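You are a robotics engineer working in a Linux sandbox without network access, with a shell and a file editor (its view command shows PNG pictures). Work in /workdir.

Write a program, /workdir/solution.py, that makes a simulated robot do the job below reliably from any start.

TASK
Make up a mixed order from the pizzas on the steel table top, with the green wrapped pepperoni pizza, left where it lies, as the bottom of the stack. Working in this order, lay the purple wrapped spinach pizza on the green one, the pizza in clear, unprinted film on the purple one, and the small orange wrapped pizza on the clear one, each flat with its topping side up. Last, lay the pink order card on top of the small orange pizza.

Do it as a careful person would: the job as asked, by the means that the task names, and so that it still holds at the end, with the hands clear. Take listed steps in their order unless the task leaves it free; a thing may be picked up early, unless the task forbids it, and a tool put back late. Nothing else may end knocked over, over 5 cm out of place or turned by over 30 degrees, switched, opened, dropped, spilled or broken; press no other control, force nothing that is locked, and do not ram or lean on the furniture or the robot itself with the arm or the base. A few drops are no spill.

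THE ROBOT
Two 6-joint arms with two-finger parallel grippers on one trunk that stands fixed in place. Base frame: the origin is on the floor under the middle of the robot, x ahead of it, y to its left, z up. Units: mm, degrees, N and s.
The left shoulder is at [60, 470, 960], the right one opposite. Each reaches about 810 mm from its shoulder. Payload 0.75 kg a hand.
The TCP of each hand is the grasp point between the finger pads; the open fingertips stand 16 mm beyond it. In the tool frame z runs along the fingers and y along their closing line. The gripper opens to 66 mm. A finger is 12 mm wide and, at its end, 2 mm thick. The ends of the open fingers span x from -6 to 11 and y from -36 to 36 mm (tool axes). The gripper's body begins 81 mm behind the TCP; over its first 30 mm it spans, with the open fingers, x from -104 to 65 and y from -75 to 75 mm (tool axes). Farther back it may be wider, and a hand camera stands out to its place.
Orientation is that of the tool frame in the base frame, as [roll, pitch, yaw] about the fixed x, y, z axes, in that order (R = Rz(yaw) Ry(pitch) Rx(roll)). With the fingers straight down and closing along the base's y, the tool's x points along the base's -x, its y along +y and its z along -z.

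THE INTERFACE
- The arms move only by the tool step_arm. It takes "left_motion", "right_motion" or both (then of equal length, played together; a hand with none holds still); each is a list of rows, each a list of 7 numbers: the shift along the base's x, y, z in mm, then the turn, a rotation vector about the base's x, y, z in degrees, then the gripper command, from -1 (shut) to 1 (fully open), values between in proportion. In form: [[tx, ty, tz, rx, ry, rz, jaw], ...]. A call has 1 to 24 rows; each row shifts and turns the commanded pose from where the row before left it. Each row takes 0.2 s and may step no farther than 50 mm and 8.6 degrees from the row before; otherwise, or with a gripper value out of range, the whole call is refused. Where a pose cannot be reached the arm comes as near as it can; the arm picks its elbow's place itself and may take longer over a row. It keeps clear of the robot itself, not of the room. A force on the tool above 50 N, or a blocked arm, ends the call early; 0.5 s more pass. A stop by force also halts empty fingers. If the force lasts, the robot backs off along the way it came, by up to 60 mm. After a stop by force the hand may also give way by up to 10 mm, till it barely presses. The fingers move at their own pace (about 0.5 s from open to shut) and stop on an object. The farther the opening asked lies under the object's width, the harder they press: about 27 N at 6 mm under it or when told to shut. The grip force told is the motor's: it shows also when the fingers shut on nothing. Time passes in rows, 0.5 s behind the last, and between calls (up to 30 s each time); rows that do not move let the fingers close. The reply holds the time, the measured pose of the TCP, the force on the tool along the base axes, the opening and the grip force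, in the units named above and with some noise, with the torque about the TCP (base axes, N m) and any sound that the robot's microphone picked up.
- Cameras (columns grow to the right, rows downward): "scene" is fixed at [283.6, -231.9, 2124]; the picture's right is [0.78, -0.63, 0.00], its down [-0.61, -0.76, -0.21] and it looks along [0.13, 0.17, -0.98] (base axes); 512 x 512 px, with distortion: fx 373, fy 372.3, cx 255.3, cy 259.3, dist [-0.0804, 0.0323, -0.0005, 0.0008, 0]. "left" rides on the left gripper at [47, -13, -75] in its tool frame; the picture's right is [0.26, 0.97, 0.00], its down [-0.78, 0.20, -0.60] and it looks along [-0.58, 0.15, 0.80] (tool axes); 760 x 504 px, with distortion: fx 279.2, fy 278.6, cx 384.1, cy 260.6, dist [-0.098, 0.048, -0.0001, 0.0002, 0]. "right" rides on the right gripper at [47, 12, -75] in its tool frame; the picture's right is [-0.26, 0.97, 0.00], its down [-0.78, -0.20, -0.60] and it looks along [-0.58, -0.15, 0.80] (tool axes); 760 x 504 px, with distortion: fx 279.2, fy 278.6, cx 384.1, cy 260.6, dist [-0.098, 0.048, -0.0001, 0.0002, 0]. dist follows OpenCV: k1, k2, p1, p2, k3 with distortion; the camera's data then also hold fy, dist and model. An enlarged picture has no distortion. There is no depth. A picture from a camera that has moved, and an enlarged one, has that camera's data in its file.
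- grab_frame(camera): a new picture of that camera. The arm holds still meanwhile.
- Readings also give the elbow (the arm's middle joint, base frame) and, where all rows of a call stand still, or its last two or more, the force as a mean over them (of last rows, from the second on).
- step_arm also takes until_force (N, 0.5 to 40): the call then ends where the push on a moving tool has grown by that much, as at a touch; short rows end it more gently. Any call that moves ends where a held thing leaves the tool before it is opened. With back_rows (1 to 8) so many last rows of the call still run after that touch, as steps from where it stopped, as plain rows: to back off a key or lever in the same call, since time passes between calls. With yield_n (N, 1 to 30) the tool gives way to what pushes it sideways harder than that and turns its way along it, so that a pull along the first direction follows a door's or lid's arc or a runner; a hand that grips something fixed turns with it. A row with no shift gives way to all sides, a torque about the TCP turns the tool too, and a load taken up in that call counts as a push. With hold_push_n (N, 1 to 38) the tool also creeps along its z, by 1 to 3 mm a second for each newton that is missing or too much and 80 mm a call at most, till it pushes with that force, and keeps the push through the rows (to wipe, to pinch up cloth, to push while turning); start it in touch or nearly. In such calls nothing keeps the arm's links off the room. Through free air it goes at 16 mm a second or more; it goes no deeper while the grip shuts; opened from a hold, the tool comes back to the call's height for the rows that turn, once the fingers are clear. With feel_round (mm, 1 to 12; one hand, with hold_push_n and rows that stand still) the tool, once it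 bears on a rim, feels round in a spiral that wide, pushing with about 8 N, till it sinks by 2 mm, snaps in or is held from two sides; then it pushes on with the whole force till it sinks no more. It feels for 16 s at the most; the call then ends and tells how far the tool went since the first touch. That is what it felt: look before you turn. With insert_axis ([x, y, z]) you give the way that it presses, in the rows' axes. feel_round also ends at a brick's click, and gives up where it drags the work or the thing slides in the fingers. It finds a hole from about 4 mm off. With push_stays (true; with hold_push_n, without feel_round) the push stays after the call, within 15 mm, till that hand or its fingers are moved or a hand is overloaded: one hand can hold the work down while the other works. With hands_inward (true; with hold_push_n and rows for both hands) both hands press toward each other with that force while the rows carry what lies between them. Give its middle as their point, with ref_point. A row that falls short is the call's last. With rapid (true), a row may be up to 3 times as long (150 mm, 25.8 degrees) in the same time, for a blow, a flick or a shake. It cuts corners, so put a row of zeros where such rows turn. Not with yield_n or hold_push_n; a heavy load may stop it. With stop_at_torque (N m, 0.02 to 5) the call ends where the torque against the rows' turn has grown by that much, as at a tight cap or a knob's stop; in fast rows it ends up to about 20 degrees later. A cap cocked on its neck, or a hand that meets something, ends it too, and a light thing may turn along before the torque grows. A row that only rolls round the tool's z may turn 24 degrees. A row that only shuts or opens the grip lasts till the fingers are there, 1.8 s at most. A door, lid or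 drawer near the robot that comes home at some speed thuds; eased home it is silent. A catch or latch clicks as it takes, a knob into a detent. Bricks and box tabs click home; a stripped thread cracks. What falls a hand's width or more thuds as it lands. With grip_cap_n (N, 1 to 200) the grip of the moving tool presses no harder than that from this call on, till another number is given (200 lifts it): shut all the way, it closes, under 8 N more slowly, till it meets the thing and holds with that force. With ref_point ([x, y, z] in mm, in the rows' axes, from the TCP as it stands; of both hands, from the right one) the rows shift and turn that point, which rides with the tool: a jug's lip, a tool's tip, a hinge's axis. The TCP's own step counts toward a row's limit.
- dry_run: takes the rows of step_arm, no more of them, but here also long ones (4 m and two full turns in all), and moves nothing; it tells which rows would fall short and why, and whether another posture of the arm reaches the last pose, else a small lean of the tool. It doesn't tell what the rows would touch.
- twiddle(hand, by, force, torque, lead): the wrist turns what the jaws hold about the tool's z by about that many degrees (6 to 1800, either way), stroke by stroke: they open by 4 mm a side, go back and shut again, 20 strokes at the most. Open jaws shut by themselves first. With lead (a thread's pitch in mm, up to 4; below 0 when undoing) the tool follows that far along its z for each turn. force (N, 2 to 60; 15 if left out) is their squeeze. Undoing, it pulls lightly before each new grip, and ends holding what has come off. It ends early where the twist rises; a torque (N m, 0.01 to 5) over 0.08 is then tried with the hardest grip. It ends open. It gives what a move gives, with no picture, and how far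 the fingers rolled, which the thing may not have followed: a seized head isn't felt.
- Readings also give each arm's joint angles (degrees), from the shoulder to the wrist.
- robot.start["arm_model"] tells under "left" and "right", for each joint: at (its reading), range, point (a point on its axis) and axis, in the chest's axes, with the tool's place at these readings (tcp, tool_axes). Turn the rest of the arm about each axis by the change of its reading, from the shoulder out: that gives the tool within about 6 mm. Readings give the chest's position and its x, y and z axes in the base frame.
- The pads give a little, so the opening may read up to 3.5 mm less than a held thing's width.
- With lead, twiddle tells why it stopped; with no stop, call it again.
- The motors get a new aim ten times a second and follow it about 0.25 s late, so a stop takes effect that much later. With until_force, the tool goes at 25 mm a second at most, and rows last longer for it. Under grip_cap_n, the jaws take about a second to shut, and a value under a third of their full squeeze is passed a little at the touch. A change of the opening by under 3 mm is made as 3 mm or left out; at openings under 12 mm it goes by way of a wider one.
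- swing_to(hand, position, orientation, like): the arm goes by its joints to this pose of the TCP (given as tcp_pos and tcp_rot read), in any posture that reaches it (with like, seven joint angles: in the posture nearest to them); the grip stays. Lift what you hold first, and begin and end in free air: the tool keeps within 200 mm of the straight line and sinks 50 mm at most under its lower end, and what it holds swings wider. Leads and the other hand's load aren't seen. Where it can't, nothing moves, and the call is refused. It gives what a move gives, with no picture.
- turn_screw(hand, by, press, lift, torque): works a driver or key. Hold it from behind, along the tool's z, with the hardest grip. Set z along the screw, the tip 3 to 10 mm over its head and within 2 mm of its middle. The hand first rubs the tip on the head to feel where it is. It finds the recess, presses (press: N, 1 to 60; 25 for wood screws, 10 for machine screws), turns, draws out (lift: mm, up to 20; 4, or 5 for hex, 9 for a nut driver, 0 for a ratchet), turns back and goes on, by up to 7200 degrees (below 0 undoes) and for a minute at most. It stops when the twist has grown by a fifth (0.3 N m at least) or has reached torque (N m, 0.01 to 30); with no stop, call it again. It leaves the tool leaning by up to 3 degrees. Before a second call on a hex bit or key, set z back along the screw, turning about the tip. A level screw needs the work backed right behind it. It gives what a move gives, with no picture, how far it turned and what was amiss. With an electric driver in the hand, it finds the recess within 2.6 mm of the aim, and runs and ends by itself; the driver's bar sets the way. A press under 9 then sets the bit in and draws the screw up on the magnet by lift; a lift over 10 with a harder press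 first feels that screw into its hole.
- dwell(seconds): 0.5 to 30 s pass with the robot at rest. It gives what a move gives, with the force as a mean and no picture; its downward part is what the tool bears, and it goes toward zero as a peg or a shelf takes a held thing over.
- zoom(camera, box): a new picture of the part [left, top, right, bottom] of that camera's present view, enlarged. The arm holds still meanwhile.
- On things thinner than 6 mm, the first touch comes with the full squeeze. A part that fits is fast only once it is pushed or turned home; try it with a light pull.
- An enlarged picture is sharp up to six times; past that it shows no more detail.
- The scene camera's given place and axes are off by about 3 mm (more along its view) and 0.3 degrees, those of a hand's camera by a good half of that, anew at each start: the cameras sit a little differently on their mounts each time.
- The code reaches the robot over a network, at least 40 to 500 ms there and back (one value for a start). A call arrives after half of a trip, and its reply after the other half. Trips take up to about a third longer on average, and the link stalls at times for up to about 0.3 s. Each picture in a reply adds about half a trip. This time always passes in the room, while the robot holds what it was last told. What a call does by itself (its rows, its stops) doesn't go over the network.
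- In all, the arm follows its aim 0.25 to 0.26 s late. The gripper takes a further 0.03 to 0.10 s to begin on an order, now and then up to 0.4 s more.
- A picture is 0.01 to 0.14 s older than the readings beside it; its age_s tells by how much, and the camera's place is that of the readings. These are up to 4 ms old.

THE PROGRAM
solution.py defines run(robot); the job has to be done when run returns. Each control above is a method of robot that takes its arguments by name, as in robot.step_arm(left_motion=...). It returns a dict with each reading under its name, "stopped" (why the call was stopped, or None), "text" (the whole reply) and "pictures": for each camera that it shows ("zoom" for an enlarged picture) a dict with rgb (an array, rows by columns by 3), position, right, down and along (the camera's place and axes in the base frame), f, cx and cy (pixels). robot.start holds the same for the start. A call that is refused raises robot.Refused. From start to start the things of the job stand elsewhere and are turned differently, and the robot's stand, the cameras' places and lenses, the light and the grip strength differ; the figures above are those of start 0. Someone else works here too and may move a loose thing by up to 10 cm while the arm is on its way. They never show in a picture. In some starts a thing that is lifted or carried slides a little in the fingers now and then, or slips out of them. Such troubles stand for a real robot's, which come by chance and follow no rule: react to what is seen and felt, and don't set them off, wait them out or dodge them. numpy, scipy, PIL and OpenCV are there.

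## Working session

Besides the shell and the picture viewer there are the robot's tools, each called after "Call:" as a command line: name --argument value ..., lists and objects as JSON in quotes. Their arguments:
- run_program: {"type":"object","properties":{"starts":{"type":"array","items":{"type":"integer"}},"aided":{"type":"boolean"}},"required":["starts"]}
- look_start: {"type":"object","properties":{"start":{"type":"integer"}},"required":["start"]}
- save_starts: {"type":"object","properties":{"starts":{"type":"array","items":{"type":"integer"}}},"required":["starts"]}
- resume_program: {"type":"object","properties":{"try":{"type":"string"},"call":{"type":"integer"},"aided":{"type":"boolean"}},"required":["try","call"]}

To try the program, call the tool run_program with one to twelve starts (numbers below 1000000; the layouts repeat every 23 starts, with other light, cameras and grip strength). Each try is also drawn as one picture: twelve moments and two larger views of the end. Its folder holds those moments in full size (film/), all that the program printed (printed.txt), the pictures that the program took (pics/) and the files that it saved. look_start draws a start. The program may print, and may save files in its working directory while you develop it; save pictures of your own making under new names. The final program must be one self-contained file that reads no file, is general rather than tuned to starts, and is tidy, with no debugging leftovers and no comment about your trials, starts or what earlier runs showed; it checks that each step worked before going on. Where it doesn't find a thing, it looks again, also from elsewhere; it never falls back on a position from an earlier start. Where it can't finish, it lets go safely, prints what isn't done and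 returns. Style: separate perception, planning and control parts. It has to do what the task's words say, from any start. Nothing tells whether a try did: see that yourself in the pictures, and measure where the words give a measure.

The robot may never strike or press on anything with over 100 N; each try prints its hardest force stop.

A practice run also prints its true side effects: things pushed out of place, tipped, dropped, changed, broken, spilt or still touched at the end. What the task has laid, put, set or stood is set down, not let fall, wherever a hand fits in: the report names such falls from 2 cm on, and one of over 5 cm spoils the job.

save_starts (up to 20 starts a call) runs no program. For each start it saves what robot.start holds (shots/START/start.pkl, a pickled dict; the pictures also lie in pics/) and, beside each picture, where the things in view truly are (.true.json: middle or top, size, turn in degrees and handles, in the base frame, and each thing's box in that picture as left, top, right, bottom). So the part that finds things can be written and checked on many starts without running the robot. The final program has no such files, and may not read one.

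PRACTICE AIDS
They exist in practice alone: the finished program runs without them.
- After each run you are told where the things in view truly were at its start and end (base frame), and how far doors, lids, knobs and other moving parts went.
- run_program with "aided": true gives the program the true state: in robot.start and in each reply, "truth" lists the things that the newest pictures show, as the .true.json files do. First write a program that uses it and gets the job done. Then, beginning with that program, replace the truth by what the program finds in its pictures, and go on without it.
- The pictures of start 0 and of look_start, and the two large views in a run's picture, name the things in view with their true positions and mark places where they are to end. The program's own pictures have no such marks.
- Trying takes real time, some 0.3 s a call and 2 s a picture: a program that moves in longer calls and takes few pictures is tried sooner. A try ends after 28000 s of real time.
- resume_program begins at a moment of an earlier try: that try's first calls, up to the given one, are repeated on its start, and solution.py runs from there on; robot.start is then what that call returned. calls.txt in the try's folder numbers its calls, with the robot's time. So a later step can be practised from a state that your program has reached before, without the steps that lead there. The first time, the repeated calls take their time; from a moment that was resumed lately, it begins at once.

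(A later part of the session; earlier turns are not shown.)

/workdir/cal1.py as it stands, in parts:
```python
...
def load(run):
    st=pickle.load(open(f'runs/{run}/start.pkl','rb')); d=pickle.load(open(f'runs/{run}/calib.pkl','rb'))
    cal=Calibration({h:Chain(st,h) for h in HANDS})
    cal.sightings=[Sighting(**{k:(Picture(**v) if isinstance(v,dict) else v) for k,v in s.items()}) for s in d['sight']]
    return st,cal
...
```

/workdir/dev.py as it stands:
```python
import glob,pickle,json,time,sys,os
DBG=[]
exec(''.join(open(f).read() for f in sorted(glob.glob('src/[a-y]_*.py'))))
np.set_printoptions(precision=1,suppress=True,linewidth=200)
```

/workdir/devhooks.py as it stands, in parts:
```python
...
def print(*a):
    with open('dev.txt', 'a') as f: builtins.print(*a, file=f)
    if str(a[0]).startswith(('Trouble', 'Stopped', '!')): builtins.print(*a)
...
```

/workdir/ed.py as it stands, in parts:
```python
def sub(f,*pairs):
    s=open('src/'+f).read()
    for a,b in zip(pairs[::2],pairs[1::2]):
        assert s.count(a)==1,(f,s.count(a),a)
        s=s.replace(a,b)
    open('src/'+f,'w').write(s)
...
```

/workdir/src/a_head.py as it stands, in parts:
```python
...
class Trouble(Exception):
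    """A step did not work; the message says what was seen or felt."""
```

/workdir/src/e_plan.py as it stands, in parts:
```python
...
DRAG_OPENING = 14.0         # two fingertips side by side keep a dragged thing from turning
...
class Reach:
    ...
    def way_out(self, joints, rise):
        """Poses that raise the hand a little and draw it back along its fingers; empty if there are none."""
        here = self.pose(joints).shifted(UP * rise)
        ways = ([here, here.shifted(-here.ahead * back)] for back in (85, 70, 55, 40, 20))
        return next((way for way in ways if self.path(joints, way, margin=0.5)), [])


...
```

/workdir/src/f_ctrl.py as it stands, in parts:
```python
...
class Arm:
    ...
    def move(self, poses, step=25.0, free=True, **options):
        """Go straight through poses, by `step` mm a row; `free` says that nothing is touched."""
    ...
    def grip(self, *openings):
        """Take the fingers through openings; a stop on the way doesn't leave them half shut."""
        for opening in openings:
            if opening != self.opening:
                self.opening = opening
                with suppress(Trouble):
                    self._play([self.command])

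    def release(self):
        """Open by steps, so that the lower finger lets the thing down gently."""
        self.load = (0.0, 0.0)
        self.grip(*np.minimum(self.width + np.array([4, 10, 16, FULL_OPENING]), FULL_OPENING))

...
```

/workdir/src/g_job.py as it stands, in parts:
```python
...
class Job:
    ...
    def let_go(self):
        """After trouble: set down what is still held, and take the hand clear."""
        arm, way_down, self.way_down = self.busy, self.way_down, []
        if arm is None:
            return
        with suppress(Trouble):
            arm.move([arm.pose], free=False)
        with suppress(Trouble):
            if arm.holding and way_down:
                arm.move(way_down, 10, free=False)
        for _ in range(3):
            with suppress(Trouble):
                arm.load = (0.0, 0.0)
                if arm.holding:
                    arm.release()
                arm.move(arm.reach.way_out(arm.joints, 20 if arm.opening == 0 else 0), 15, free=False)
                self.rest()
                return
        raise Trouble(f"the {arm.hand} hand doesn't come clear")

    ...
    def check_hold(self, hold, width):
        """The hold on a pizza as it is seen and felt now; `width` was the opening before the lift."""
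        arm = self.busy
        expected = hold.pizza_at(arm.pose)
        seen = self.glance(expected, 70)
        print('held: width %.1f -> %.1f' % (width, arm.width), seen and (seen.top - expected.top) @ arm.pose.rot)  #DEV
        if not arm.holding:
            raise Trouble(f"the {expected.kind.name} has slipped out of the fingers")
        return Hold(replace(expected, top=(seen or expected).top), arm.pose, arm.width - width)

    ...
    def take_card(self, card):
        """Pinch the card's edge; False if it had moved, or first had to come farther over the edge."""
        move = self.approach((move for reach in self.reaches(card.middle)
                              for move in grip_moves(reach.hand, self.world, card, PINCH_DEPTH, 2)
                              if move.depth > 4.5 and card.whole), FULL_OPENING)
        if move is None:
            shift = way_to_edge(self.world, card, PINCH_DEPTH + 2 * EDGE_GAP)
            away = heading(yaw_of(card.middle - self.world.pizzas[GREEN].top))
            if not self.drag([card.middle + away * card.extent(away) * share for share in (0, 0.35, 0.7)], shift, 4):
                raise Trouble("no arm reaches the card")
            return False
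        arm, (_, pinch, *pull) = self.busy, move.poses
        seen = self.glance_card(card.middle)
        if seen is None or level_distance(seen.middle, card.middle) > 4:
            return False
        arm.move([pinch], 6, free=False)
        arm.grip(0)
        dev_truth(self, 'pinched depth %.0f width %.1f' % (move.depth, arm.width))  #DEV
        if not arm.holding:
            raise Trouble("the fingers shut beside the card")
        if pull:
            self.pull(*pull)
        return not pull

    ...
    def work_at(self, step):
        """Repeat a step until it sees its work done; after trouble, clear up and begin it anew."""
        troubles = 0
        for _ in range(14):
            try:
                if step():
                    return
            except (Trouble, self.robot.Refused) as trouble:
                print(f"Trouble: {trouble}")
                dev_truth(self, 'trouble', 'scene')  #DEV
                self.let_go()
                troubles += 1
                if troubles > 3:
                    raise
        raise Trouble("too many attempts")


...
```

```bash
cd /workdir && cat src/c_perc.py; cat devhooks.py
```

```text
# ------------------------------------------------------------------ perception

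@dataclass(frozen=True)
class Kind:
    """What a sort of pizza looks like; `thickness` and `circle` are shares of its radius."""
    name: str
    radii: tuple        # the least and the greatest radius to look for
    thickness: float
    circle: float       # where its top turns darker outward: the label's ring, or the crust
    hue: float = None   # of the label's ring against the label's ground; None without a label


GREEN = Kind("green pizza", (122, 162), 0.147, 0.756, -165)
PURPLE = Kind("purple pizza", (122, 162), 0.147, 0.756, -90)
CLEAR = Kind("clear-wrapped pizza", (119, 158), 0.115, 0.946)
ORANGE = Kind("orange pizza", (104, 140), 0.170, 0.746, 55)
STACK_ORDER = (GREEN, PURPLE, CLEAR, ORANGE)
CARD_SIZE = np.array([127.0, 76.0])
CARD_THICKNESS = 2.0
# The open fingers' outline as the right hand's camera sees it, in the tool's frame.
FINGER_OUTLINE = np.array([[[18.5, -42.3, -24.5], [8.5, -32.9, 15.6], [-1.8, -33.0, 15.7], [-17.2, -33.2, -55.6]],
                           [[-11.8, 33.6, -64.8], [-1.8, 32.6, 15.9], [9.0, 32.5, 15.1], [21.7, 45.3, -34.8]]])
SPOKES = np.array([heading(angle) for angle in range(0, 360, 2)])


@dataclass
class Pizza:
    kind: Kind
    top: np.ndarray     # the middle of its upper face
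    radius: float

    @property
    def thickness(self):
        return self.kind.thickness * self.radius

    @property
    def middle(self):
        return self.top - UP * self.thickness / 2

    def extent(self, _direction):
        return self.radius


@dataclass
class Card:
    corners: np.ndarray

    @property
    def middle(self):
        return self.corners.mean(axis=0)

    @property
    def sides(self):
        return self.corners[[1, 3]] - self.corners[0]

    @property
    def size(self):
        """Its length and width as they are seen, in shares of an order card's."""
        return np.sort(np.linalg.norm(self.sides, axis=1))[::-1] / CARD_SIZE

    @property
    def whole(self):
        """Seen at its full size, so neither leaning nor much hidden."""
        return self.size.min() > 0.85

    def extent(self, direction):
        """How far it reaches from its middle in a direction."""
        return float(0.5 / np.max(np.abs(self.sides @ direction) / np.sum(self.sides ** 2, axis=1)))


@dataclass
class Table:
    point: np.ndarray   # on the near edge of its top
    inward: np.ndarray

    @property
    def z(self):
        return self.point[2]

    @property
    def along(self):
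        return np.cross(UP, self.inward)

    def depth(self, points):
        """How far points lie inside the near edge."""
        return (points - self.point) @ self.inward


def tint(rgb):
    """Redness and yellowness of colours, whatever their brightness."""
    red, green, blue = np.moveaxis(rgb, -1, 0)
    return np.stack([red - green, (red + green) / 2 - blue], axis=-1) / (rgb.mean(axis=-1, keepdims=True) + 10)


def slopes(view, blur, floor):
    """Which way a view gets brighter, as vectors that reach length one at clear edges."""
    grey = view.rgb.mean(axis=2)
    slope = np.dstack([ndimage.gaussian_filter(grey, blur, order=order) for order in ((1, 0), (0, 1))])
    return slope * (view.valid / (np.linalg.norm(slope, axis=2) + floor))[..., None]


def circle_candidates(view, radii, count):
    """Centres and radii of the best circles at which a view turns darker outward."""
    slope = slopes(view, 0.8, 3.0)
    half = int(max(radii) / view.scale) + 2
    offsets = np.moveaxis(np.indices((2 * half + 1,) * 2), 0, -1) - half
    distance = np.maximum(np.linalg.norm(offsets, axis=2), 1)
    scores = []
    for radius in radii:
        ring = np.clip(1 - np.abs(distance - radius / view.scale), 0, 1)
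        kernel = offsets * (ring / ring.sum() / distance)[..., None]
        scores.append(signal.fftconvolve(slope, kernel, mode="same", axes=(0, 1)).sum(axis=2))
    best, which = np.max(scores, axis=0), np.argmax(scores, axis=0)
    cells = np.argwhere((best == ndimage.maximum_filter(best, 7)) & (best > 0.2))
    cells = sorted(map(tuple, cells), key=lambda cell: -best[cell])[:count]
    return [(view.point(cell), radii[which[cell]]) for cell in cells]


def trace_circle(picture, centre, radius):
    """Refine a circle along spokes; returns its centre, its radius and the share of it that shows."""
    for window in (5.0, 3.0):
        steps = radius + np.arange(-window - 2, window + 2, 0.25)
        grey = picture.sample(centre + SPOKES[:, None] * steps[:, None])[0].mean(axis=2)
        fall = -ndimage.gaussian_filter1d(grey, 3, axis=1, order=1)[:, 8:-8] * 4
        clear = fall.max(axis=1) > 2
        if clear.sum() < 20:
            return centre, radius, 0.0
        rim = (centre + SPOKES * steps[8:-8][fall.argmax(axis=1), None])[clear, :2]
        fit = least_squares(lambda c: np.linalg.norm(rim - c[:2], axis=1) - c[2],
                            np.r_[centre[:2], radius], loss="cauchy", f_scale=0.7)
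        centre, radius = at_height(fit.x, centre[2]), fit.x[2]
    return centre, radius, np.sum(np.abs(fit.fun) < 1.8) / len(SPOKES)


def chequered(picture, centre, radius):
    """How clearly a label's two rows of squares run round outside a circle, from 0 to about 1."""
    rows = picture.sample(centre + SPOKES[:, None] * radius * np.array([[1.075], [1.165]]))[0].mean(axis=2)
    wave = rows[:, 0] - rows[:, 1]
    wave = np.tanh((wave - ndimage.gaussian_filter1d(wave, 4, mode="wrap")) / 8)
    return 2 * np.abs(np.fft.rfft(wave))[22:36].max() / len(wave)


def looks_like(picture, pizza):
    """Whether the pattern and the colours inside a circle are those of the pizza's kind."""
    def band(inner, outer):
        shares = np.linspace(inner, outer, 8)[:, None]
        return tint(picture.sample(pizza.top + SPOKES[:, None] * shares * pizza.radius)[0])

    def pattern(circle):
        DBG.append(round(float(chequered(picture, pizza.top, pizza.radius * circle)),2))  #DEV
        return chequered(picture, pizza.top, pizza.radius * circle)

    if pizza.kind.hue is None:
        yellow = np.median(band(0.2, 0.9)[..., 1]) - np.percentile(band(1.1, 1.4)[..., 1], 30)
        return yellow > 0.03 and max(pattern(GREEN.circle), pattern(pizza.kind.circle)) < 0.55
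    contrast = band(0.765, 0.89).mean(axis=(0, 1)) - band(0.71, 0.735).mean(axis=(0, 1))
    return (contrast @ heading(pizza.kind.hue)[:2] > max(0.025, 0.8 * np.linalg.norm(contrast))
            and pattern(pizza.kind.circle) > 0.35)


def find_pizza(picture, kind, near, reach, radius=None):
    """The pizza of a kind whose top lies level, within `reach` of `near` and at its height."""
    radii = np.arange(*kind.radii, 3.0) if radius is None else radius * np.array([0.97, 0.985, 1, 1.015, 1.03])
    view = TopView(picture, near, np.add(reach, radii[-1]), 2.5)
    best, best_share = None, 0.45
    for centre, size in circle_candidates(view, radii * kind.circle, 12):
        centre, size, share = trace_circle(picture, centre, size)
        pizza = Pizza(kind, centre, size / kind.circle)
        if share > best_share and looks_like(picture, pizza):
            best, best_share = pizza, share
    DBG.append(('share', round(float(best_share),2)))  #DEV
    return best


def edge_contrast(picture, table, spots, gap):
    """How much brighter it is just inside a line than just outside, at those spots on it that aren't reddish."""
    colours, valid = picture.sample(spots[:, None] + table.inward * np.array([[gap], [-gap]]))
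    grey = colours.mean(axis=2) + 10
    redness = tint(colours)[..., 0].max(axis=1)
    return np.log(grey[:, 0] / grey[:, 1]) * valid.all(axis=1) * (redness < tint(picture.rgb[::8, ::8].mean(axis=(0, 1)))[0] + 0.15)


def bare_spots(table, pizzas, step):
    """Spots of a line in the gaps of the row of pizzas."""
    ends = [(pizza.top - table.point) @ table.along for pizza in pizzas]
    spots = table.point + table.along * np.arange(min(ends), max(ends), step)[:, None]
    for pizza in pizzas:
        spots = spots[np.linalg.norm((spots - pizza.top)[:, :2], axis=1) > pizza.radius + 12]
    return spots


def find_table(picture, pizzas, z):
    """The table's near edge: going outward, the first long line at which bright turns dark."""
    row = at_height(np.mean([pizza.top for pizza in pizzas], axis=0), z)

    def score(line):
        spots = bare_spots(line, pizzas, 5)
        return np.tanh(edge_contrast(picture, line, spots, 3)).sum() / (len(spots) + 10) if len(spots) else 0

    lines = [[Table(row - heading(yaw) * back, heading(yaw)) for back in np.arange(20, 200, 2.0)]
             for yaw in np.arange(-14, 14.1, 0.4)]
    scores, parallels = max((([score(line) for line in parallels], parallels) for parallels in lines),
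                            key=lambda scored: max(scored[0]))
    found = signal.find_peaks(scores, height=max(0.08, 0.65 * max(scores)), distance=10)[0]
    DBG.append([(int(i*2+20),round(float(scores[i]),2)) for i in signal.find_peaks(scores,height=.05,distance=10)[0]])  #DEV
    return parallels[found[0]] if len(found) else None


def trace_table(pictures, table, pizzas):
    """Refine the table's edge in enlarged pictures."""
    spots, shifts, found = bare_spots(table, pizzas, 2), np.arange(-10, 10.1, 0.25), []
    for picture in pictures:
        contrast = np.array([edge_contrast(picture, table, spots + table.inward * shift, 0.8)
                             * picture.sample((spots + table.inward * shift)[None])[0][0].mean(axis=1)
                             for shift in shifts])
        clear = contrast.max(axis=0) > 12
        found += zip((spots[clear] - table.point) @ table.along, shifts[contrast.argmax(axis=0)][clear])
    if len(found) < 20:
        return table
    along, across = np.transpose(found)
    skew, shift = least_squares(lambda line: np.polyval(line, along) - across,
                                tuple(stats.siegelslopes(across, along)), x_scale=[1e-3, 1], loss="cauchy").x
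    inward = table.inward - table.along * skew
    return Table(table.point + table.inward * shift, inward / np.linalg.norm(inward))


def find_card(picture, near, reach):
    """The pink card within `reach` of `near`: a patch of its size, or a smaller one with square corners."""
    view = TopView(picture, near, np.add(reach, 80), 1.0 if np.max(reach) < 250 else 2.5)
    rgb = cv2.GaussianBlur(view.rgb, (0, 0), 1.0)
    rgb = rgb / np.median((picture.rgb + 1.0) / (picture.rgb.mean(axis=2, keepdims=True) + 1), axis=(0, 1))
    red, green, blue = np.moveaxis(rgb, -1, 0)
    pink = np.minimum(red - green, 2 * (blue - green) + 0.5 * (red - green)) * view.valid
    bluish = blue - green - 0.25 * (red - green)
    patches, _ = ndimage.label(ndimage.binary_opening((pink > 0.13 * red + 5) & (green > 0.42 * red), iterations=2))
    best, best_area = None, 0.3
    for label in 1 + np.flatnonzero(np.bincount(patches.ravel())[1:] * view.scale ** 2 > 2000):
        patch = patches == label
        patch = ndimage.binary_dilation(patch, iterations=3) & (pink > np.median(pink[patch]) / 2)
        cells = np.argwhere(ndimage.binary_fill_holes(patch)).astype(np.float32)
        box = cv2.minAreaRect(cells)
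        card, fill = Card(view.point(cv2.boxPoints(box))), len(cells) / (box[1][0] * box[1][1] + 1)
        DBG.append(('card', card.size.round(2), round(fill,2), np.median(rgb[patch],axis=0).round()))  #DEV
        likely = fill > 0.7 if card.whole else fill > 0.87 and np.median(bluish[patch]) > 0
        if likely and card.size.max() < 1.2 and card.size.prod() * fill > best_area:
            best, best_area = card, card.size.prod() * fill
    return best


def camera_shift(picture, hand):
    """How far a hand's camera, given in the tool's frame, is off its place, by the open fingers' outline."""
    corners = FINGER_OUTLINE * [1, -SIDE[hand], 1]
    sides = np.diff(corners, axis=1).reshape(-1, 1, 3)
    points = corners[:, :-1].reshape(-1, 1, 3) + sides * np.linspace(0.1, 0.9, 10)[:, None]
    pixel_out = np.cross(sides / np.linalg.norm(sides, axis=2, keepdims=True), points - picture.position)
    pixel_out *= -SIDE[hand] / picture.matrix[0, 0]
    grid, best = (np.indices((15, 15, 29)).reshape(3, -1).T - [7, 7, 14]) @ picture.axes.T, np.zeros(3)
    for gap, step in ((4.0, 1.0), (2.0, 0.4), (0.8, 0.15)):
        shifts = best + grid * step
        inside, outside = (picture.sample((points + pixel_out * offset).reshape(-1, 3) - shifts[:, None])[0]
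                           .mean(axis=2) + 10 for offset in (-gap, gap))
        best = shifts[np.tanh(2 * np.log(outside / inside)).mean(axis=1).argmax()]
    return best


def detail(view, fine):
    """Band-passed brightness and colour differences, with the local contrast evened out."""
    red, green, blue = np.moveaxis(view.rgb, -1, 0)
    planes = np.dstack([(red + green + blue) / 6, red - green, (red + green) / 2 - blue])
    planes = cv2.GaussianBlur(planes, (0, 0), fine) - cv2.GaussianBlur(planes, (0, 0), 4 * fine)
    energy = cv2.GaussianBlur(np.sum(planes ** 2, axis=2), (0, 0), 4 * fine)
    return (planes * (view.valid / np.sqrt(energy + 4))[..., None]).astype(np.float32)


def peak(score):
    """The highest value of a map, and its place to a fraction of a cell (None on the border)."""
    row, col = np.unravel_index(np.argmax(score), score.shape)
    if not (0 < row < score.shape[0] - 1 and 0 < col < score.shape[1] - 1):
        return float(score[row, col]), None
    lines = np.array([score[row - 1:row + 2, col], score[row, col - 1:col + 2]], float)
    bend = np.minimum(lines[:, 0] - 2 * lines[:, 1] + lines[:, 2], -1e-9)
    return float(score[row, col]), np.array([row, col]) + (lines[:, 0] - lines[:, 2]) / (2 * bend)


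def match_patches(overhead, close, top, radius, scale, search):
    """Points of a pizza's top as the overhead picture has them, and their pixels in the close one."""
    half, search = 12, int(search / scale)
    reach = radius + (half + search + 1) * scale
    known, seen = TopView(overhead, top, reach, scale), TopView(close, top, reach, scale)
    known_detail, seen_detail = detail(known, 1.2), detail(seen, 1.2)
    usable = (known.distance_from(top) < 0.86 * radius) & known.valid & seen.valid
    stride, pairs = int(radius / 8 / scale), []
    for row, col in np.argwhere(usable[::stride, ::stride]) * stride:
        wide = half + search
        likeness, place = peak(cv2.matchTemplate(
            seen_detail[row - wide:row + wide + 1, col - wide:col + wide + 1],
            known_detail[row - half:row + half + 1, col - half:col + half + 1], cv2.TM_CCOEFF_NORMED))
        if place is not None and likeness > 0.4:
            pairs.append([(row, col), place + (row - search, col - search)])
    pairs = np.reshape(pairs, (-1, 2, 2))
    return known.point(pairs[:, 0]), close.project(seen.point(pairs[:, 1]))


def match_top(overhead, close, top, radius):
    """Match a pizza's top between two pictures, though the close one's camera is only roughly known.

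    Returns the points as the overhead picture has them and their pixels in the close picture,
    or None.
    """
    known = TopView(overhead, top, radius, 3.0)
    pattern = detail(known, 1.2) * (known.distance_from(top) < radius)[..., None]
    guesses = []
    for tilt_x in (-5, -2.5, 0, 2.5, 5):
        for tilt_y in (-5, -2.5, 0, 2.5, 5):
            for rise in (-30, -20, -10, 0, 10, 20, 30):
                guess = close.moved(np.array([0, 0, rise, tilt_x, tilt_y, 0]))
                seen = TopView(guess, top, radius + 60, 3.0)
                likeness, place = peak(cv2.matchTemplate(detail(seen, 1.2), pattern, cv2.TM_CCORR))
                if place is not None:
                    guesses.append((likeness, guess.moved(np.r_[known.corner - seen.point(place), 0, 0, 0])))
    for _, camera in sorted(guesses, key=lambda guess: -guess[0])[:4]:
        for scale, search in ((2.0, 12), (1.5, 8), (1.0, 4), (0.8, 3)):
            points, pixels = match_patches(overhead, camera, top, radius, scale, search)
            if len(points) < 20:
                break
            fit = least_squares(lambda change: (camera.moved(change).project(points) - pixels).ravel(),
                                np.zeros(6), loss="cauchy", f_scale=scale ** 2 / 2)
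            camera = camera.moved(fit.x)
        else:
            good = np.linalg.norm(camera.project(points) - pixels, axis=1) < 1.0
            if good.sum() >= 40:
                return points[good], pixels[good]
    return None




import pickle, builtins
np.set_printoptions(precision=1, suppress=True, linewidth=200)
DBG, LOG, DEV = [], [], {}
def print(*a):
    with open('dev.txt', 'a') as f: builtins.print(*a, file=f)
    if str(a[0]).startswith(('Trouble', 'Stopped', '!')): builtins.print(*a)
def dev_start(robot):
    DEV['robot'] = robot; DEV['aided'] = 'truth' in robot.start
    pickle.dump(robot.start, open('start.pkl', 'wb'))
def dev_true():
    return DEV['robot'].dry_run(left_motion=[[0, 0, 0, 0, 0, 0, 1]]).get('truth', []) if DEV['aided'] else []
def dev_move(arm, goal, free):
    p = arm.pose; r = arm.reading
    ex = {k: v for k, v in r.items() if k not in DEV['robot'].start and 'allow' not in k}
    print('  %.0f %s %s' % (r['time_s'], arm.hand[0], str(free)[0]), goal.tip.round(), 'err', p.tip - goal.tip, 'q', arm.joints.round().astype(int), 'w', arm.width, ex or '')
    if 'heard' in ex: print('! heard', ex['heard'], r['time_s'])
def dev_seen(x):
    if x is None: print('seen nothing', DBG[-3:]); return x
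    T = dev_true(); name = 'card' if isinstance(x, Card) else x.kind.name
    T = [t for t in T if t['name'].split()[0] == {'card': 'order', 'clea': 'clear-wrapped', 'oran': 'small'}.get(name[:4], 'wrapped')]
    t = min(T, key=lambda t: np.linalg.norm(x.middle - t['centre']), default=None)
    print('seen', name, x.middle, '' if name == 'card' else 'R %.1f' % x.radius, DBG[-1][1:3], t and ('err', (x.middle - t['centre']).round(1).tolist(), t['size'][0] / 2, 'tilt', t['tilt']))
    return x
def dev_truth(job, tag, cam=None):
    if cam: job.robot.grab_frame(camera=cam)
    tip = job.busy.pose.tip if job.busy else np.zeros(3)
    print(tag, tip, [(t['name'][:5], t['centre'], t.get('yaw'), t.get('tilt')) for t in dev_true() if tag == 'trouble' or level_distance(t['centre'], tip) < 170])
    if tag == 'trouble' and job.busy: print(job.busy.reading['text'][-400:])
def dev_calib(job):
    c = job.calibration
    print('calib', c.values[:7], c.values[7:24], c.values[24:], {h: (np.median(v, 0), np.std(v, 0)) for h, v in c.camera_shifts.items()}, [round(float(np.std(c._misses(s))), 2) for s in c.sightings])
    print('table', job.world.table.point, yaw_of(job.world.table.inward))
def dev_end(job):
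    job.robot.zoom(camera='scene', box=[0, 0, 512, 512]) if GREEN not in job.world.pizzas else job.zoom(job.world.pizzas[GREEN].top, 260)
    pickle.dump(LOG, open('log.pkl', 'wb'))
    pickle.dump(dict(shifts=job.calibration.camera_shifts, values=job.calibration.values, sight=[{k: (dict(vars(v), rgb=None) if isinstance(v, Picture) else v) for k, v in vars(s).items()} for s in job.calibration.sightings]), open('calib.pkl', 'wb'))

def dev_sabotage(job, when, kind, *poses):
    if not SABOTAGE: return
    rng = DEV.setdefault('rng', np.random.default_rng(int(job.robot.start['pictures']['scene']['rgb'].sum())))
    plan = DEV.setdefault('plan', {})
    if kind not in plan: plan[kind] = rng.choice(SABOTAGE.get(kind and kind.name[0], ['none']))
    if plan[kind] != when or job.world.pizzas.get(kind) and job.world.pizzas[kind].top[2] > job.world.table.z + 30: return
    plan[kind] = None; table = job.world.table
    if when == 'before':
        p = job.world.pizzas[kind]; d = rng.uniform(45, 100) + (60 if p.radius - table.depth(p.top) > 90 else 0)
        job.push(p, p.top + table.inward * d); job.world.pizzas[kind] = p; job.rest()
        print('! moved', kind.name[0], round(d)); return
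    arm = job.busy; share = rng.uniform(0.25, 0.45 if kind is ORANGE else 0.62) if kind else rng.uniform(0.5, 0.75)
    if when == 'high': arm.move(poses[:1], 15)
    a, b = arm.aim, poses[-1]
    arm.move([Pose(a.tip + (b.tip - a.tip) * share, turn(turn_between(a.rot, b.rot) * share) @ a.rot)], 15)
    print('! dropped', kind and kind.name[0], when, round(share, 2))
    if kind:
        p = job.world.pizzas[kind]; H = job.world.pizzas[STACK_ORDER[STACK_ORDER.index(kind) - 1]].top[2] - table.z
        arm.move([Pose(at_height(arm.aim.tip, table.z + p.thickness / 2 + (0.7 * H if when == 'high' else 2)), hand_rot(arm.hand, yaw_of(arm.aim.ahead)))], 5, free=False)
        arm.release()
    else: arm.grip(40)
    arm.move(arm.reach.way_out(arm.joints, 0), 15, free=False); arm.move([arm.aim.shifted(UP * 30)]); arm.grip(0)
    raise Trouble('sabotage')
SABOTAGE = None
```

```bash
cd /workdir && tail -n 60 runs/018_start69/dev.txt; ls runs/018_start69 runs/018_start69/pics | tail -n 40; cat sm.py sab2.py
```

```text
Trouble: the fingers shut beside the card
trouble [ 474.7 -318.2  897.1] [('wrapp', [577.0, -105.0, 929.0], 148.0, 0), ('wrapp', [580.0, -104.0, 907.0], 177.0, 0), ('clear', [575.0, -104.0, 948.0], 153.0, 0), ('small', [576.0, -105.0, 967.0], -170.0, 0), ('order', [518.0, -316.0, 901.0], -116.0, 6), ('piece', [604.0, -687.0, 907.0], None, None), ('scrap', [602.0, -721.0, 937.0], -93.0, 0)]
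rce: [-7.0, -3.6, 5.8]
right_mean force: [-7.29, -4.24, 6.29]
right_torque: [0.1, -0.32, -0.02]
right_width: 0.3
right_grip_force: 33.0
right_joint angles: [35.2, 28.6, 0.0, 143.1, 23.8, -84.0, 88.6]
right_elbow: [220.0, -356.9, 1194.9]
right joints allow a turn about the tool's z of: [80.0, -260.0]
chest position: [-0.1, -0.2, 960.0]
chest axes: [[1.0, 0.0, 0.0], [0.0, 1.0, 0.0], [0.0, 0.0, 1.0]]
  443 r F [ 475. -318.  897.] err [1.  1.  0.1] q [ 35  29 143  24 -84  89] w 0.3 
  445 r F [ 391. -325.  917.] err [ 0.9 -2.6  2.2] q [ 48  21 158  36 -91  92] w 0.3 
  451 r T [ 384. -532. 1096.] err [ 0.7  0.2 -1. ] q [ -9 -43 157  -5 -25  93] w 65.6 {'left_mean force': [-9.4, -3.55, -4.67], 'right_mean force': [-9.41, 2.51, -2.59]}
seen orange pizza [ 571.5 -103.6  966.2] R 126.7 (0.98,) ('err', [-4.5, 1.4, -0.8], 127.0, 'tilt', 0)
seen nothing [('card', array([1., 1.]), 0.98, array([143., 106., 133.])), 1.18, ('share', 0.98)]
  458 l T [ 425.   70. 1058.] err [-2.1 -0.4  0.2] q [ 62   9 111  66 -41  34] w 65.9 
  463 l T [ 377.  535. 1096.] err [ 0.8 -0.4 -2.4] q [-11 -43 158  -4 -24  90] w 65.9 
  466 r T [ 411. -211. 1058.] err [ 0.5  0.5 -0.7] q [ 60  -8 132  68 -52  40] w 65.6 
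  470 r T [ 384. -532. 1096.] err [ 1.   1.9 -1.7] q [ -8 -43 157  -2 -26  90] w 65.6 
  472 l T [ 445.  280. 1058.] err [-1.4 -0.9  0.3] q [ 49  -8 133  70 -50  35] w 65.9 
  476 l T [ 377.  535. 1096.] err [-0.5 -1.9 -3.7] q [-10 -43 158  -2 -24  88] w 65.9 
  476 r T [ 385. -530. 1096.] err [ 0.2 -1.5 -1.5] q [ -8 -43 157  -3 -25  91] w 65.6 
  479 r s [ 428. -409. 1096.] err [-2.1 -2.3 -4.9] q [ 40 -23 138  81 -58  26] w 65.6 
  480 r T [ 428. -409. 1058.] err [ 0.5  0.7 -1.9] q [ 40 -17 142  75 -60  37] w 65.6 
  481 r T [ 429. -409. 1096.] err [ 0.5  1.7 -0.4] q [ 40 -22 137  81 -59  27] w 65.6 
  484 r s [ 384. -532. 1096.] err [ 2.6  0.5 -5.2] q [ -9 -42 157  -5 -26  93] w 65.6 
  485 r T [ 384. -532. 1096.] err [ 0.7  0.4 -2. ] q [ -9 -43 157  -5 -26  92] w 65.6 
  486 l T [ 376.  533. 1096.] err [-0.8  0.4 -3.3] q [-10 -44 158  -1 -22  87] w 65.9 
  488 l s [ 501.  487. 1096.] err [-2.1  1.9 -6.6] q [ 19 -11 128  76 -46  25] w 65.9 
  489 l T [ 501.  487. 1058.] err [ 0.4 -0.5 -0.2] q [ 19  -6 131  70 -48  35] w 65.9 
  490 l T [ 501.  487. 1096.] err [ 1.5 -1.  -1.3] q [ 19 -10 127  76 -46  26] w 65.9 
  493 l s [ 377.  535. 1096.] err [ 2.3 -1.  -4.4] q [-11 -42 158  -4 -24  89] w 65.9 
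  494 l T [ 377.  535. 1096.] err [ 0.1  0.7 -3.8] q [-11 -43 158  -3 -23  89] w 65.9 
Trouble: the card isn't to be seen
trouble [0. 0. 0.] [('wrapp', [577.0, -105.0, 929.0], 148.0, 0), ('wrapp', [580.0, -104.0, 907.0], 177.0, 0), ('clear', [575.0, -104.0, 948.0], 153.0, 0), ('small', [576.0, -105.0, 967.0], -170.0, 0), ('piece', [604.0, -687.0, 907.0], None, None), ('scrap', [602.0, -721.0, 937.0], -93.0, 0), ('piece', [601.0, -754.0, 906.0], None, None)]
seen orange pizza [ 571.5 -103.6  966.2] R 126.7 (0.98,) ('err', [-4.5, 1.4, -0.8], 127.0, 'tilt', 0)
seen nothing [('share', 0.98), 1.18, ('share', 0.98)]
  501 l T [ 425.   70. 1058.] err [-1.2  0.6  0.7] q [ 62   9 112  66 -40  34] w 65.9 
  506 l T [ 377.  535. 1096.] err [-0.2 -1.3 -2.4] q [-10 -43 158  -3 -24  89] w 65.9 
  509 r T [ 411. -211. 1058.] err [ 0.6 -1.1 -0.8] q [ 59  -8 132  68 -51  40] w 65.6 
  512 r T [ 384. -532. 1096.] err [ 1.2  0.8 -0.7] q [ -9 -43 157  -5 -25  93] w 65.6 
  515 l T [ 445.  280. 1058.] err [1.  0.9 2.8] q [ 48  -8 132  70 -49  35] w 65.9 
  518 l T [ 377.  535. 1096.] err [ 2.3 -0.6 -2.7] q [-10 -42 158  -3 -25  89] w 65.9 
  519 r T [ 385. -531. 1096.] err [ 0.2 -1.4 -0.5] q [ -9 -43 157  -4 -25  92] w 65.6 
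  522 r s [ 428. -409. 1096.] err [-1.6 -2.2 -5.5] q [ 40 -23 138  81 -58  26] w 65.6 
  523 r T [ 428. -409. 1058.] err [-0.4 -0.9 -2. ] q [ 40 -18 142  75 -59  37] w 65.6 
  524 r T [ 428. -410. 1096.] err [1.2 1.6 1. ] q [ 40 -22 137  81 -58  26] w 65.6 
  527 r s [ 384. -532. 1096.] err [ 2.4  0.6 -5.6] q [ -8 -42 157  -4 -26  92] w 65.6 
  528 r T [ 384. -532. 1096.] err [ 0.9  0.3 -3. ] q [ -9 -43 157  -4 -25  92] w 65.6 
  529 l T [ 379.  535. 1096.] err [ 0.3  0.5 -2. ] q [-11 -42 157  -4 -24  90] w 65.9 
  531 l s [ 501.  487. 1096.] err [-2.4  1.8 -6.5] q [ 19 -11 128  76 -46  25] w 65.9 
  532 l T [ 501.  487. 1058.] err [-0.3 -1.4 -0.8] q [ 19  -6 131  70 -48  35] w 65.9 
  534 l T [ 501.  486. 1096.] err [-0.6 -1.7 -0.5] q [ 19 -11 127  76 -46  25] w 65.9 
  536 l s [ 377.  535. 1096.] err [ 2.7 -0.5 -5.4] q [-10 -42 158  -3 -24  89] w 65.9 
  537 l T [ 377.  535. 1096.] err [ 0.3  1.  -3.9] q [-10 -43 158  -2 -24  87] w 65.9 
Trouble: the card isn't to be seen
trouble [0. 0. 0.] [('wrapp', [577.0, -105.0, 929.0], 148.0, 0), ('wrapp', [580.0, -104.0, 907.0], 177.0, 0), ('clear', [575.0, -104.0, 948.0], 153.0, 0), ('small', [576.0, -105.0, 967.0], -170.0, 0), ('piece', [604.0, -687.0, 907.0], None, None), ('scrap', [602.0, -721.0, 937.0], -93.0, 0), ('piece', [601.0, -754.0, 906.0], None, None)]
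Stopped, as the card isn't to be seen. Not done: lay the order card on the orange pizza.
446_right.json
446_right.png
449_left.json
449_left.png
455_right.json
455_right.png
462_left.json
462_left.png
466_scene.json
466_scene.png
468_zoom.json
468_zoom.png
470_zoom.json
470_zoom.png
471_scene.json
471_scene.png
472_zoom.json
472_zoom.png
473_zoom.json
473_zoom.png
474_zoom.json
474_zoom.png
475_zoom.json
475_zoom.png
476_zoom.json
476_zoom.png
478_left.json
478_left.png
481_right.json
481_right.png
484_left.json
484_left.png
490_right.json
490_right.png
497_left.json
497_left.png
501_scene.json
501_scene.png
503_zoom.json
503_zoom.png
import sys,re,glob; F=0
for pat in sys.argv[1:]:
  for d in sorted(glob.glob(f'runs/{pat}*'),key=lambda d:int(d.split('start')[1])):
    o=d[5:]+':'; prev=''
    for l in open(d+'/dev.txt'):
        if m:=re.match(r'== (pizza (\w)\S* pizza|card) off (\d+) overhang (\S+)',l): o+=f' {(m[2] or "K").upper()}{m[3]}'+(f'/{m[4]}' if int(m[3])>110 else '')
        elif m:=re.match(r'(gripped|pinched) depth (\d+) width (\S+)( of (\S+) force (\S+))?',l): o+=f' g{m[2]}'+(f'w{float(m[3])-float(m[5]):+.0f}' if m[5] and abs(float(m[3])-float(m[5]))>1.2 else ''); F=m[6] or F
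        elif m:=re.match(r'held: width (\S+) -> (\S+) \[(.*)\]',l):
            v=[float(x) for x in m[3].split()]; t=re.search(r"'tilt', (\d+)",prev); o+=f' [{"t"+t[1] if t else ""}'+(f' dw{float(m[2])-float(m[1]):.1f}' if abs(float(m[2])-float(m[1]))>.15 else '')+(f' s{v[0]:.0f},{v[2]:.0f}' if max(map(abs,v))>2.5 else '')+']'
        elif l.startswith(('Trouble','Stopped','!')): o+=' <'+l.strip()[:60]+'>'
        elif l.startswith('Done: lay'): o+=' |'
        prev=l
    print(o,'F',F)
SABOTAGE = {'p': ['high'], 'c': ['high'], 'o': ['high'], None: ['high']}
```

```bash
cd /workdir && grep -n -B32 'Trouble: the fingers shut beside' runs/018_start69/dev.txt | cut -c1-330; grep -n 'table' runs/018_start69/dev.txt | head; grep -n ' 4[34][0-9]\.' runs/018_start69/calls.txt | cut -c1-120
```

```text
262-pinched depth 16 width 1.3 [ 454.6 -554.   904.4] [('order', [482.0, -557.0, 907.0], -93.0, 1)]
263-  409 r F [ 454. -553.  920.] err [-0.8  1.6  1.3] q [-21  20 154 -24 -86  94] w 1.3 
264-seen card [ 474.4 -554.1  917.6]  (array([1., 1.]), 0.97) ('err', [-6.6, -0.1, -5.4], 63.5, 'tilt', 0)
265-  413 r T [ 453. -551. 1025.] err [ 0.8 -0.3 -1.2] q [ 10 -16 134  94 -42  16] w 1.3 
266-  418 r T [ 512. -295. 1025.] err [ 0.5 -0.4 -1.7] q [ 40   2 116  97 -44  14] w 1.3 
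267-! dropped None high 0.57
268-  421 r F [ 438. -281. 1062.] err [ 0.8 -1.1  0.6] q [ 51 -10 120 105 -55   9] w 40.2 
269-  422 r T [ 438. -281. 1092.] err [-0.3 -0.1  1.4] q [ 51 -11 116 108 -58   3] w 40.2 
270-Trouble: sabotage
271-trouble [ 437.7 -281.2 1095.5] [('wrapp', [577.0, -105.0, 929.0], 148.0, 0), ('wrapp', [580.0, -104.0, 907.0], 177.0, 0), ('clear', [575.0, -104.0, 948.0], 153.0, 0), ('small', [576.0, -105.0, 967.0], -170.0, 0), ('order', [518.0, -316.0, 898.0], -116.0, 0)]
272-rce: [1.9, -0.4, -8.1]
273-right_mean force: [2.01, -0.15, -8.18]
274-right_torque: [0.1, -0.14, 0.31]
275-right_width: 0.0
276-right_grip_force: 24.3
277-right_joint angles: [51.3, -11.5, 0.0, 115.5, 108.8, -57.8, 2.6]
278-right_elbow: [58.9, -471.1, 1265.9]
279-right joints allow a turn about the tool's z of: [170.0, -170.0]
280-chest position: [-0.1, -0.2, 960.0]
281-chest axes: [[1.0, 0.0, 0.0], [0.0, 1.0, 0.0], [0.0, 0.0, 1.0]]
282-  424 r F [ 438. -281. 1096.] err [-0.4  0.6  1.5] q [ 51 -12 115 109 -58   2] w 0.0 
283-  426 r F [ 362. -269. 1155.] err [ 0.   0.9 -0.3] q [ 66 -19 111 113 -76  -3] w 0.0 
284-  431 r s [ 384. -532. 1096.] err [ 2.4  0.2 -5.6] q [ -9 -42 157  -4 -26  92] w 65.9 
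285-  432 r T [ 384. -532. 1096.] err [ 0.9 -0.9 -0. ] q [ -9 -43 157  -4 -25  92] w 65.9 
286-seen orange pizza [ 571.5 -103.6  966.2] R 126.7 (0.98,) ('err', [-4.5, 1.4, -0.8], 127.0, 'tilt', 0)
287-seen nothing [('card', array([1., 1.]), 0.97, array([163., 111., 137.])), 1.18, ('share', 0.98)]
288-seen card [ 512.7 -315.4  895.6]  (array([1., 1.]), 0.98) ('err', [-5.3, 0.6, -2.4], 63.5, 'tilt', 0)
289-== card off 219 overhang 25.1
290-  438 r T [ 429. -322.  900.] err [-1.3  0.8 -1.2] q [ 42  28 151  30 -90  92] w 65.9 
291-seen card [ 512.9 -314.5  897.6]  (array([1., 1.]), 0.98) ('err', [-5.1, 1.5, -0.4], 63.5, 'tilt', 0)
292-  440 r F [ 474. -318.  900.] err [-0.1  0.4 -1.1] q [ 35  28 143  24 -84  89] w 65.9 
293-pinched depth 5 width 0.3 [ 474.7 -318.2  897.1] [('order', [518.0, -316.0, 901.0], -116.0, 6)]
294:Trouble: the fingers shut beside the card
49:table [496.3  54.1 895.6] -2.850667169814834
51:Done: find the pizzas and the table.
378:378 430.8 s swing_to
379:379 431.9 s step_arm
380:380 432.0 s zoom
381:381 432.4 s dry_run
382:382 432.5 s zoom
383:383 432.7 s grab_frame
384:384 433.0 s zoom
385:385 433.2 s dry_run
386:386 437.8 s step_arm
387:387 438.0 s zoom
388:388 438.2 s dry_run
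389:389 440.5 s step_arm
390:390 441.7 s step_arm
391:391 441.9 s dry_run
392:392 442.0 s grab_frame
393:393 442.2 s dry_run
394:394 443.1 s step_arm
395:395 445.4 s step_arm
396:396 446.6 s step_arm
```

```bash
cd /workdir && cat ed.py t1.py && python3 - <<'E'
from ed import *
sub('src/g_job.py', "if move.depth > 4.5 and card.whole)", "if move.depth > 6.5 and card.whole)",
"""        if not arm.holding:
            raise Trouble("the fingers shut beside the card")""",
"""        if not arm.holding:
            arm.release()
            raise Trouble("the fingers shut beside the card")""",
"""                arm.move(arm.reach.way_out(arm.joints, 20 if arm.opening == 0 else 0), 15, free=False)
""",
"""                way_out = arm.reach.way_out(arm.joints, 20 if arm.opening == 0 else 0)
                arm.move(way_out[:1], 15, free=False)
                arm.grip(max(arm.opening, DRAG_OPENING))
                arm.move(way_out[1:], 15, free=False)
""",
"""        raise Trouble("too many attempts")""",
"""        self.let_go()
        raise Trouble("the step doesn't come to an end")""")
E
grep -h 'pinched depth' runs/01[0-8]*/dev.txt | awk '{print $3, $5}' | sort -n | uniq -c
```

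```text
def sub(f,*pairs):
    s=open('src/'+f).read()
    for a,b in zip(pairs[::2],pairs[1::2]):
        assert s.count(a)==1,(f,s.count(a),a)
        s=s.replace(a,b)
    open('src/'+f,'w').write(s)
def between(f,a,b,new):
    s=open('src/'+f).read(); i=s.index(a); j=s.index(b,i) if b else len(s)
    open('src/'+f,'w').write(s[:i]+new+s[j:])
exec(open('dev.py').read())
for s in sorted(int(s) for s in os.listdir('shots')):
    st=pickle.load(open(f'shots/{s}/start.pkl','rb')); T=json.load(open(f'shots/{s}/pics/000_scene.true.json'))['things']
    cal=Calibration({h:Chain(st,h) for h in HANDS}); Rr={h:Reach(h,cal) for h in HANDS}
    P={k:Pizza(k,at_height(t['centre'],t['foot_top_z'][1]),t['size'][0]/2) for k,t in zip((PURPLE,GREEN,CLEAR,ORANGE),T)}
    n=heading(T[4]['yaw']+90); tb=Table(at_height(T[4]['centre']-n*30,T[0]['foot_top_z'][0]),n); W=World(tb,P)
    Q={h:rest_posture(Rr[h],tb) for h in HANDS}; o=f'{s}:'; t0=time.time()
    def app(moves,tag):
        global o
        for i,m in enumerate(moves):
            r=Rr[m.hand].route(Q[m.hand],m.poses,W)
            if r:
                p=Rr[m.hand].path(Q[m.hand],r[0],margin=0); assert p is not None,tag
                q=p[-1] if r[1] is None else r[1]
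                Q[m.hand]=Rr[m.hand].path(q,m.poses)[-1]; o+=f" {tag}{m.hand[0]}{i}{'S' if r[1] is not None else ''}"; return m
        o+=f' {tag}:NONE'
    for h in HANDS:
        for place,side,pitch,roll in CALIBRATION_VIEWS:
            app(view_moves(Rr[h],sorted(P.values(),key=lambda p:-SIDE[h]*p.top[1])[place].top,side,pitch,roll),'v')
        app([Move(h,[Rr[h].pose(rest_posture(Rr[h],tb))])],'rest')
    for b,k in zip(STACK_ORDER,STACK_ORDER[1:]):
        h='right' if k is ORANGE else 'left'; p=P[k]; p.top=p.top-n*max(0,tb.depth(p.top)-(1-GRIP_SHARE)*p.radius+3)
        m=app(grip_moves(h,W,p,GRIP_SHARE*p.radius,5),'| g')
        for i,m2 in enumerate(lay_moves(h,W,m.poses[1].shifted(UP*18),Hold(p,m.poses[1]),P[b])):
            pa=Rr[h].path(Q[h],m2.poses)
            if pa: break
        if not pa: print(o,'FAIL',k.name,Q[h],[(x.tip,round(yaw_of(x.ahead))) for x in m2.poses]); continue
        d=m2.poses[-1]; o+=f' lay{i} {yaw_of(d.ahead):.0f}'; p.top=at_height(d.tip+d.ahead*(p.radius-m.depth),P[b].top[2]+p.thickness)
        Q[h]=Rr[h].path(pa[-1],[d.shifted(-d.ahead*70)])[-1]
        app(push_moves([Rr[h]],W,p,P[b].top),'push'); p.top=at_height(P[b].top,p.top[2])
    app([Move(h,[Rr[h].pose(rest_posture(Rr[h],tb))])],'rest')
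    c=Card(np.array([T[4]['centre']+n*38*a+tb.along*63*b for a,b in((1,1),(1,-1),(-1,-1),(-1,1))]))
    app(drag_moves([Rr[h]],W,[c.middle],-n*12),'| drag'); c.corners-=n*12
    m=app(grip_moves(h,W,c,16,2),'g')
    for i,m2 in enumerate(card_moves(Rr[h],m.poses[1],c,P[ORANGE])):
        pa=Rr[h].path(Q[h],m2.poses)
        if pa: break
    print(o,'card',i,pa and pa[-1].round(),'%.0fs'%(time.time()-t0))
      1 5 0.3
      1 6 1.1
      1 7 1.1
      1 8 1.1
      1 10 1.2
      1 11 1.5
      1 12 2.0
      1 13 2.0
      1 13 3.3
      1 15 1.2
      2 15 1.7
      3 16 1.0
      2 16 1.1
      5 16 1.2
     11 16 1.3
     14 16 1.4
      3 16 1.5
      1 16 1.6
      1 16 16.8
      2 16 2.0Traceback (most recent call last):
  File "<stdin>", line 2, in <module>
  File "/workdir/ed.py", line 2, in sub
    s=open('src/'+f).read()
      ~~~~^^^^^^^^^^
FileNotFoundError: [Errno 2] No such file or directory: 'src/src/g_job.py'
```

```bash
cd /workdir && python3 - <<'E'
from ed import *
sub('g_job.py', "if move.depth > 4.5 and card.whole)", "if move.depth > 6.5 and card.whole)",
"""        if not arm.holding:
            raise Trouble("the fingers shut beside the card")""",
"""        if not arm.holding:
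            arm.release()
            raise Trouble("the fingers shut beside the card")""",
"""                arm.move(arm.reach.way_out(arm.joints, 20 if arm.opening == 0 else 0), 15, free=False)
""",
"""                way_out = arm.reach.way_out(arm.joints, 20 if arm.opening == 0 else 0)
                arm.move(way_out[:1], 15, free=False)
                arm.grip(max(arm.opening, DRAG_OPENING))
                arm.move(way_out[1:], 15, free=False)
""",
"""        raise Trouble("too many attempts")""",
"""        self.let_go()
        raise Trouble("the step doesn't come to an end")""")
E
python3 - <<'E'
import json,os,numpy as np
for s in sorted((int(s) for s in os.listdir('shots')),key=lambda s:(s%23,s)):
    T=json.load(open(f'shots/{s}/pics/000_scene.true.json'))['things']
    print(s%23,s,[(n,np.round(t['centre'][:2]).astype(int).tolist()) for n,t in zip('PGCOK',T)], round(T[0]['foot_top_z'][0]))
E
grep -l 'width 16.8' runs/01*/dev.txt; python3 sm.py 012
```

```text
0 0 [('P', [595, 201]), ('G', [580, -104]), ('C', [559, 503]), ('O', [560, -404]), ('K', [500, -556])] 897
1 1 [('P', [636, 156]), ('G', [635, -154]), ('C', [553, 537]), ('O', [633, -449]), ('K', [581, -615])] 893
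2 2 [('P', [625, 167]), ('G', [600, -107]), ('C', [657, 479]), ('O', [568, -403]), ('K', [515, -562])] 895
5 5 [('P', [617, 259]), ('G', [638, -40]), ('C', [596, 582]), ('O', [653, -344]), ('K', [610, -503])] 908
6 6 [('P', [615, 185]), ('G', [592, -119]), ('C', [585, 488]), ('O', [566, -418]), ('K', [503, -569])] 894
7 7 [('P', [716, 224]), ('G', [697, -85]), ('C', [652, 526]), ('O', [677, -380]), ('K', [621, -534])] 891
8 8 [('P', [621, 159]), ('G', [625, -146]), ('C', [566, 458]), ('O', [624, -446]), ('K', [573, -602])] 895
9 9 [('P', [685, 213]), ('G', [659, -69]), ('C', [724, 520]), ('O', [615, -355]), ('K', [559, -513])] 902
12 12 [('P', [602, 173]), ('G', [598, -125]), ('C', [609, 480]), ('O', [590, -422]), ('K', [550, -585])] 899
13 13 [('P', [632, 116]), ('G', [646, -167]), ('C', [575, 439]), ('O', [643, -456]), ('K', [610, -620])] 893
14 14 [('P', [651, 182]), ('G', [613, -146]), ('C', [689, 462]), ('O', [572, -432]), ('K', [517, -591])] 905
15 15 [('P', [597, 253]), ('G', [614, -40]), ('C', [604, 587]), ('O', [613, -319]), ('K', [581, -484])] 901
16 16 [('P', [657, 239]), ('G', [649, -36]), ('C', [665, 575]), ('O', [633, -334]), ('K', [590, -495])] 909
18 18 [('P', [601, 258]), ('G', [617, -41]), ('C', [523, 606]), ('O', [626, -346]), ('K', [581, -504])] 908
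19 19 [('P', [622, 141]), ('G', [620, -161]), ('C', [532, 486]), ('O', [594, -475]), ('K', [542, -630])] 909
runs/012_start39/dev.txt
012_start13: P284/54 g51 P286/66 g61 [t2] [t3] P66 P2 | C611/94 g59 [t2] [t3] [t4] C69 C1 | O288/48 g45 O289/58 g52 [t4] [t4] O75 O1 | K454/10.0 K457/17.9 g16 <Trouble: the card didn't come along with the hand> <Stopped, as the right arm stopped: stopped in row 1 (right h> F 32.5
012_start15: P294/53 g50 P297/66 g61 [t0 dw0.2] [t2 dw0.5] P68 P3 | C627/26 g23 C624/66 g59 [t2 dw0.7] [t2 dw0.7] [t3 dw1.2] C70 C6 | O283/48 g45 O287/59 g52 [t1] [t1] O77 O2 | K453/23.7 g16 K10 | F 32.4
012_start18: P300/61 g58 P303/73 g67 [t1] [t1] P74 P3 | C652/116 g66 [t1 dw0.4] [t2 dw0.4] [t1 dw0.4] C79 C6 | O308/47 g44 O309/63 g58 [t1] [t1] O82 O2 | K466/26.3 g16 K7 | F 33.1
012_start19: P301/36 g33 P306/72 g68 [t3] [t3] P74 P0 | C652/121 g66 [t3 s-3,0] [t3] [t3] C78 C3 | O317/47 g44 O319/64 g58 [t2] [t2] O84 O1 | K477/9.1 K478/16.4 K479/16.4 K479/18.4 g16 <Trouble: the stack's top is out of the arm's reach> K489/24.5 g16 <Trouble: the right arm can't go that way> K5 | F 32.8
012_start23: P305/59 g56 P308/73 g66 [t3] [t3] P72 P1 | C607/105 g65 [t2] [t2] [t3] C74 C1 | O302/46 g43 O304/62 g57 [t4] [t3] O85 O2 | K463/27.0 g16 K6 | F 32.8
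012_start28: P300/61 g58 P305/72 g67 [t1] [t2 dw0.5 s-3,-3] P73 P1 | C625/57 g54w+5 C623/70 g65 [t2] [t2] [t2] C74 C2 | O307/47 g44 O310/64 g58 [t2] [t3] O87 O2 | K472/27.4 g16 K5 | F 29.5
012_start37: P330/42 g39 P333/65 g60 [t2] [t3] [t3] P65 P2 | C614/27 g24 C613/65 g59 [t1] [t2] [t2] C70 C5 | O290/47 g44 O291/57 g52 [t2] [t2] O75 O1 | K459/20.3 g16 K5 | F 20.1
012_start39: <! swing refused [ 23.5  -1.3 124.3  66.9 -59.3  -9.5] [ 51.4> P275/51 g48 P277/66 g60 [t4] [t4 s3,-1] P67 P2 | C608/47 g44 C605/64 g58 [t3 s-4,0] [t3] [t3] C68 C3 | O304/46 g43w+4 O303/58 g52 [t5] [t5] O79 O2 | K473/17.1 g16 <Trouble: the right arm stopped: stopped in row 11 (right han> K477/29.6 g16 K16 | F 21.4
012_start47: <! swing refused [  34.5   -3.7  108.7  -65.5   54.6 -149.6] > P311/43 g40 P315/72 g68 [t2 dw0.5] [t4 dw1.0] P74 P5 | C693/106 g66 [t4 dw1.1] [t3 dw1.1 s-16,-2] [t2 dw1.1 s-3,-0] C78 C4 | O300/49 g46 O299/64 g59 [t3 dw0.5] [t4 dw1.0 s0,4] O80 O1 | K471/29.6 g16 K4 | F 26.0
012_start54: P305/57 g54 P311/69 g66 [t3] [t3] P71 P2 | C607/104 g64 [t3 s-3,0] [t3] [t3] C73 C3 | O300/44 g41 O303/61 g57 [t4] [t4] O80 O2 | K459/10.0 K459/14.3 K459/15.3 K459/16.3 g16 <Trouble: the card didn't come along with the hand> <Stopped, as the right arm stopped: stopped in row 1 (right h> F 32.9
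012_start76: <! swing refused [ 19.9 -16.1 133.   29.7 -24.1  63.9] [  37.> P311/42 g39 P315/73 g68 [t3] [t2 dw0.2 s-1,3] P71 P1 | C614/108 g66 [t2] [t2 dw0.6 s-8,1] [t1 dw0.6] C76 C1 | O295/48 g45 O296/65 g58 [t2] [t2] O86 O1 | K459/25.7 g16 K36 | F 27.8
012_start101: P284/53 g50 P287/66 g61 [t3] [t4] P65 P1 | C593/42 g39 C591/66 g59 [t3] [t3] [t2] C69 C2 | O289/48 g45 O294/58 g52 [t3] [t3] O76 O2 | K462/23.3 g16 K7 | F 32.1
```

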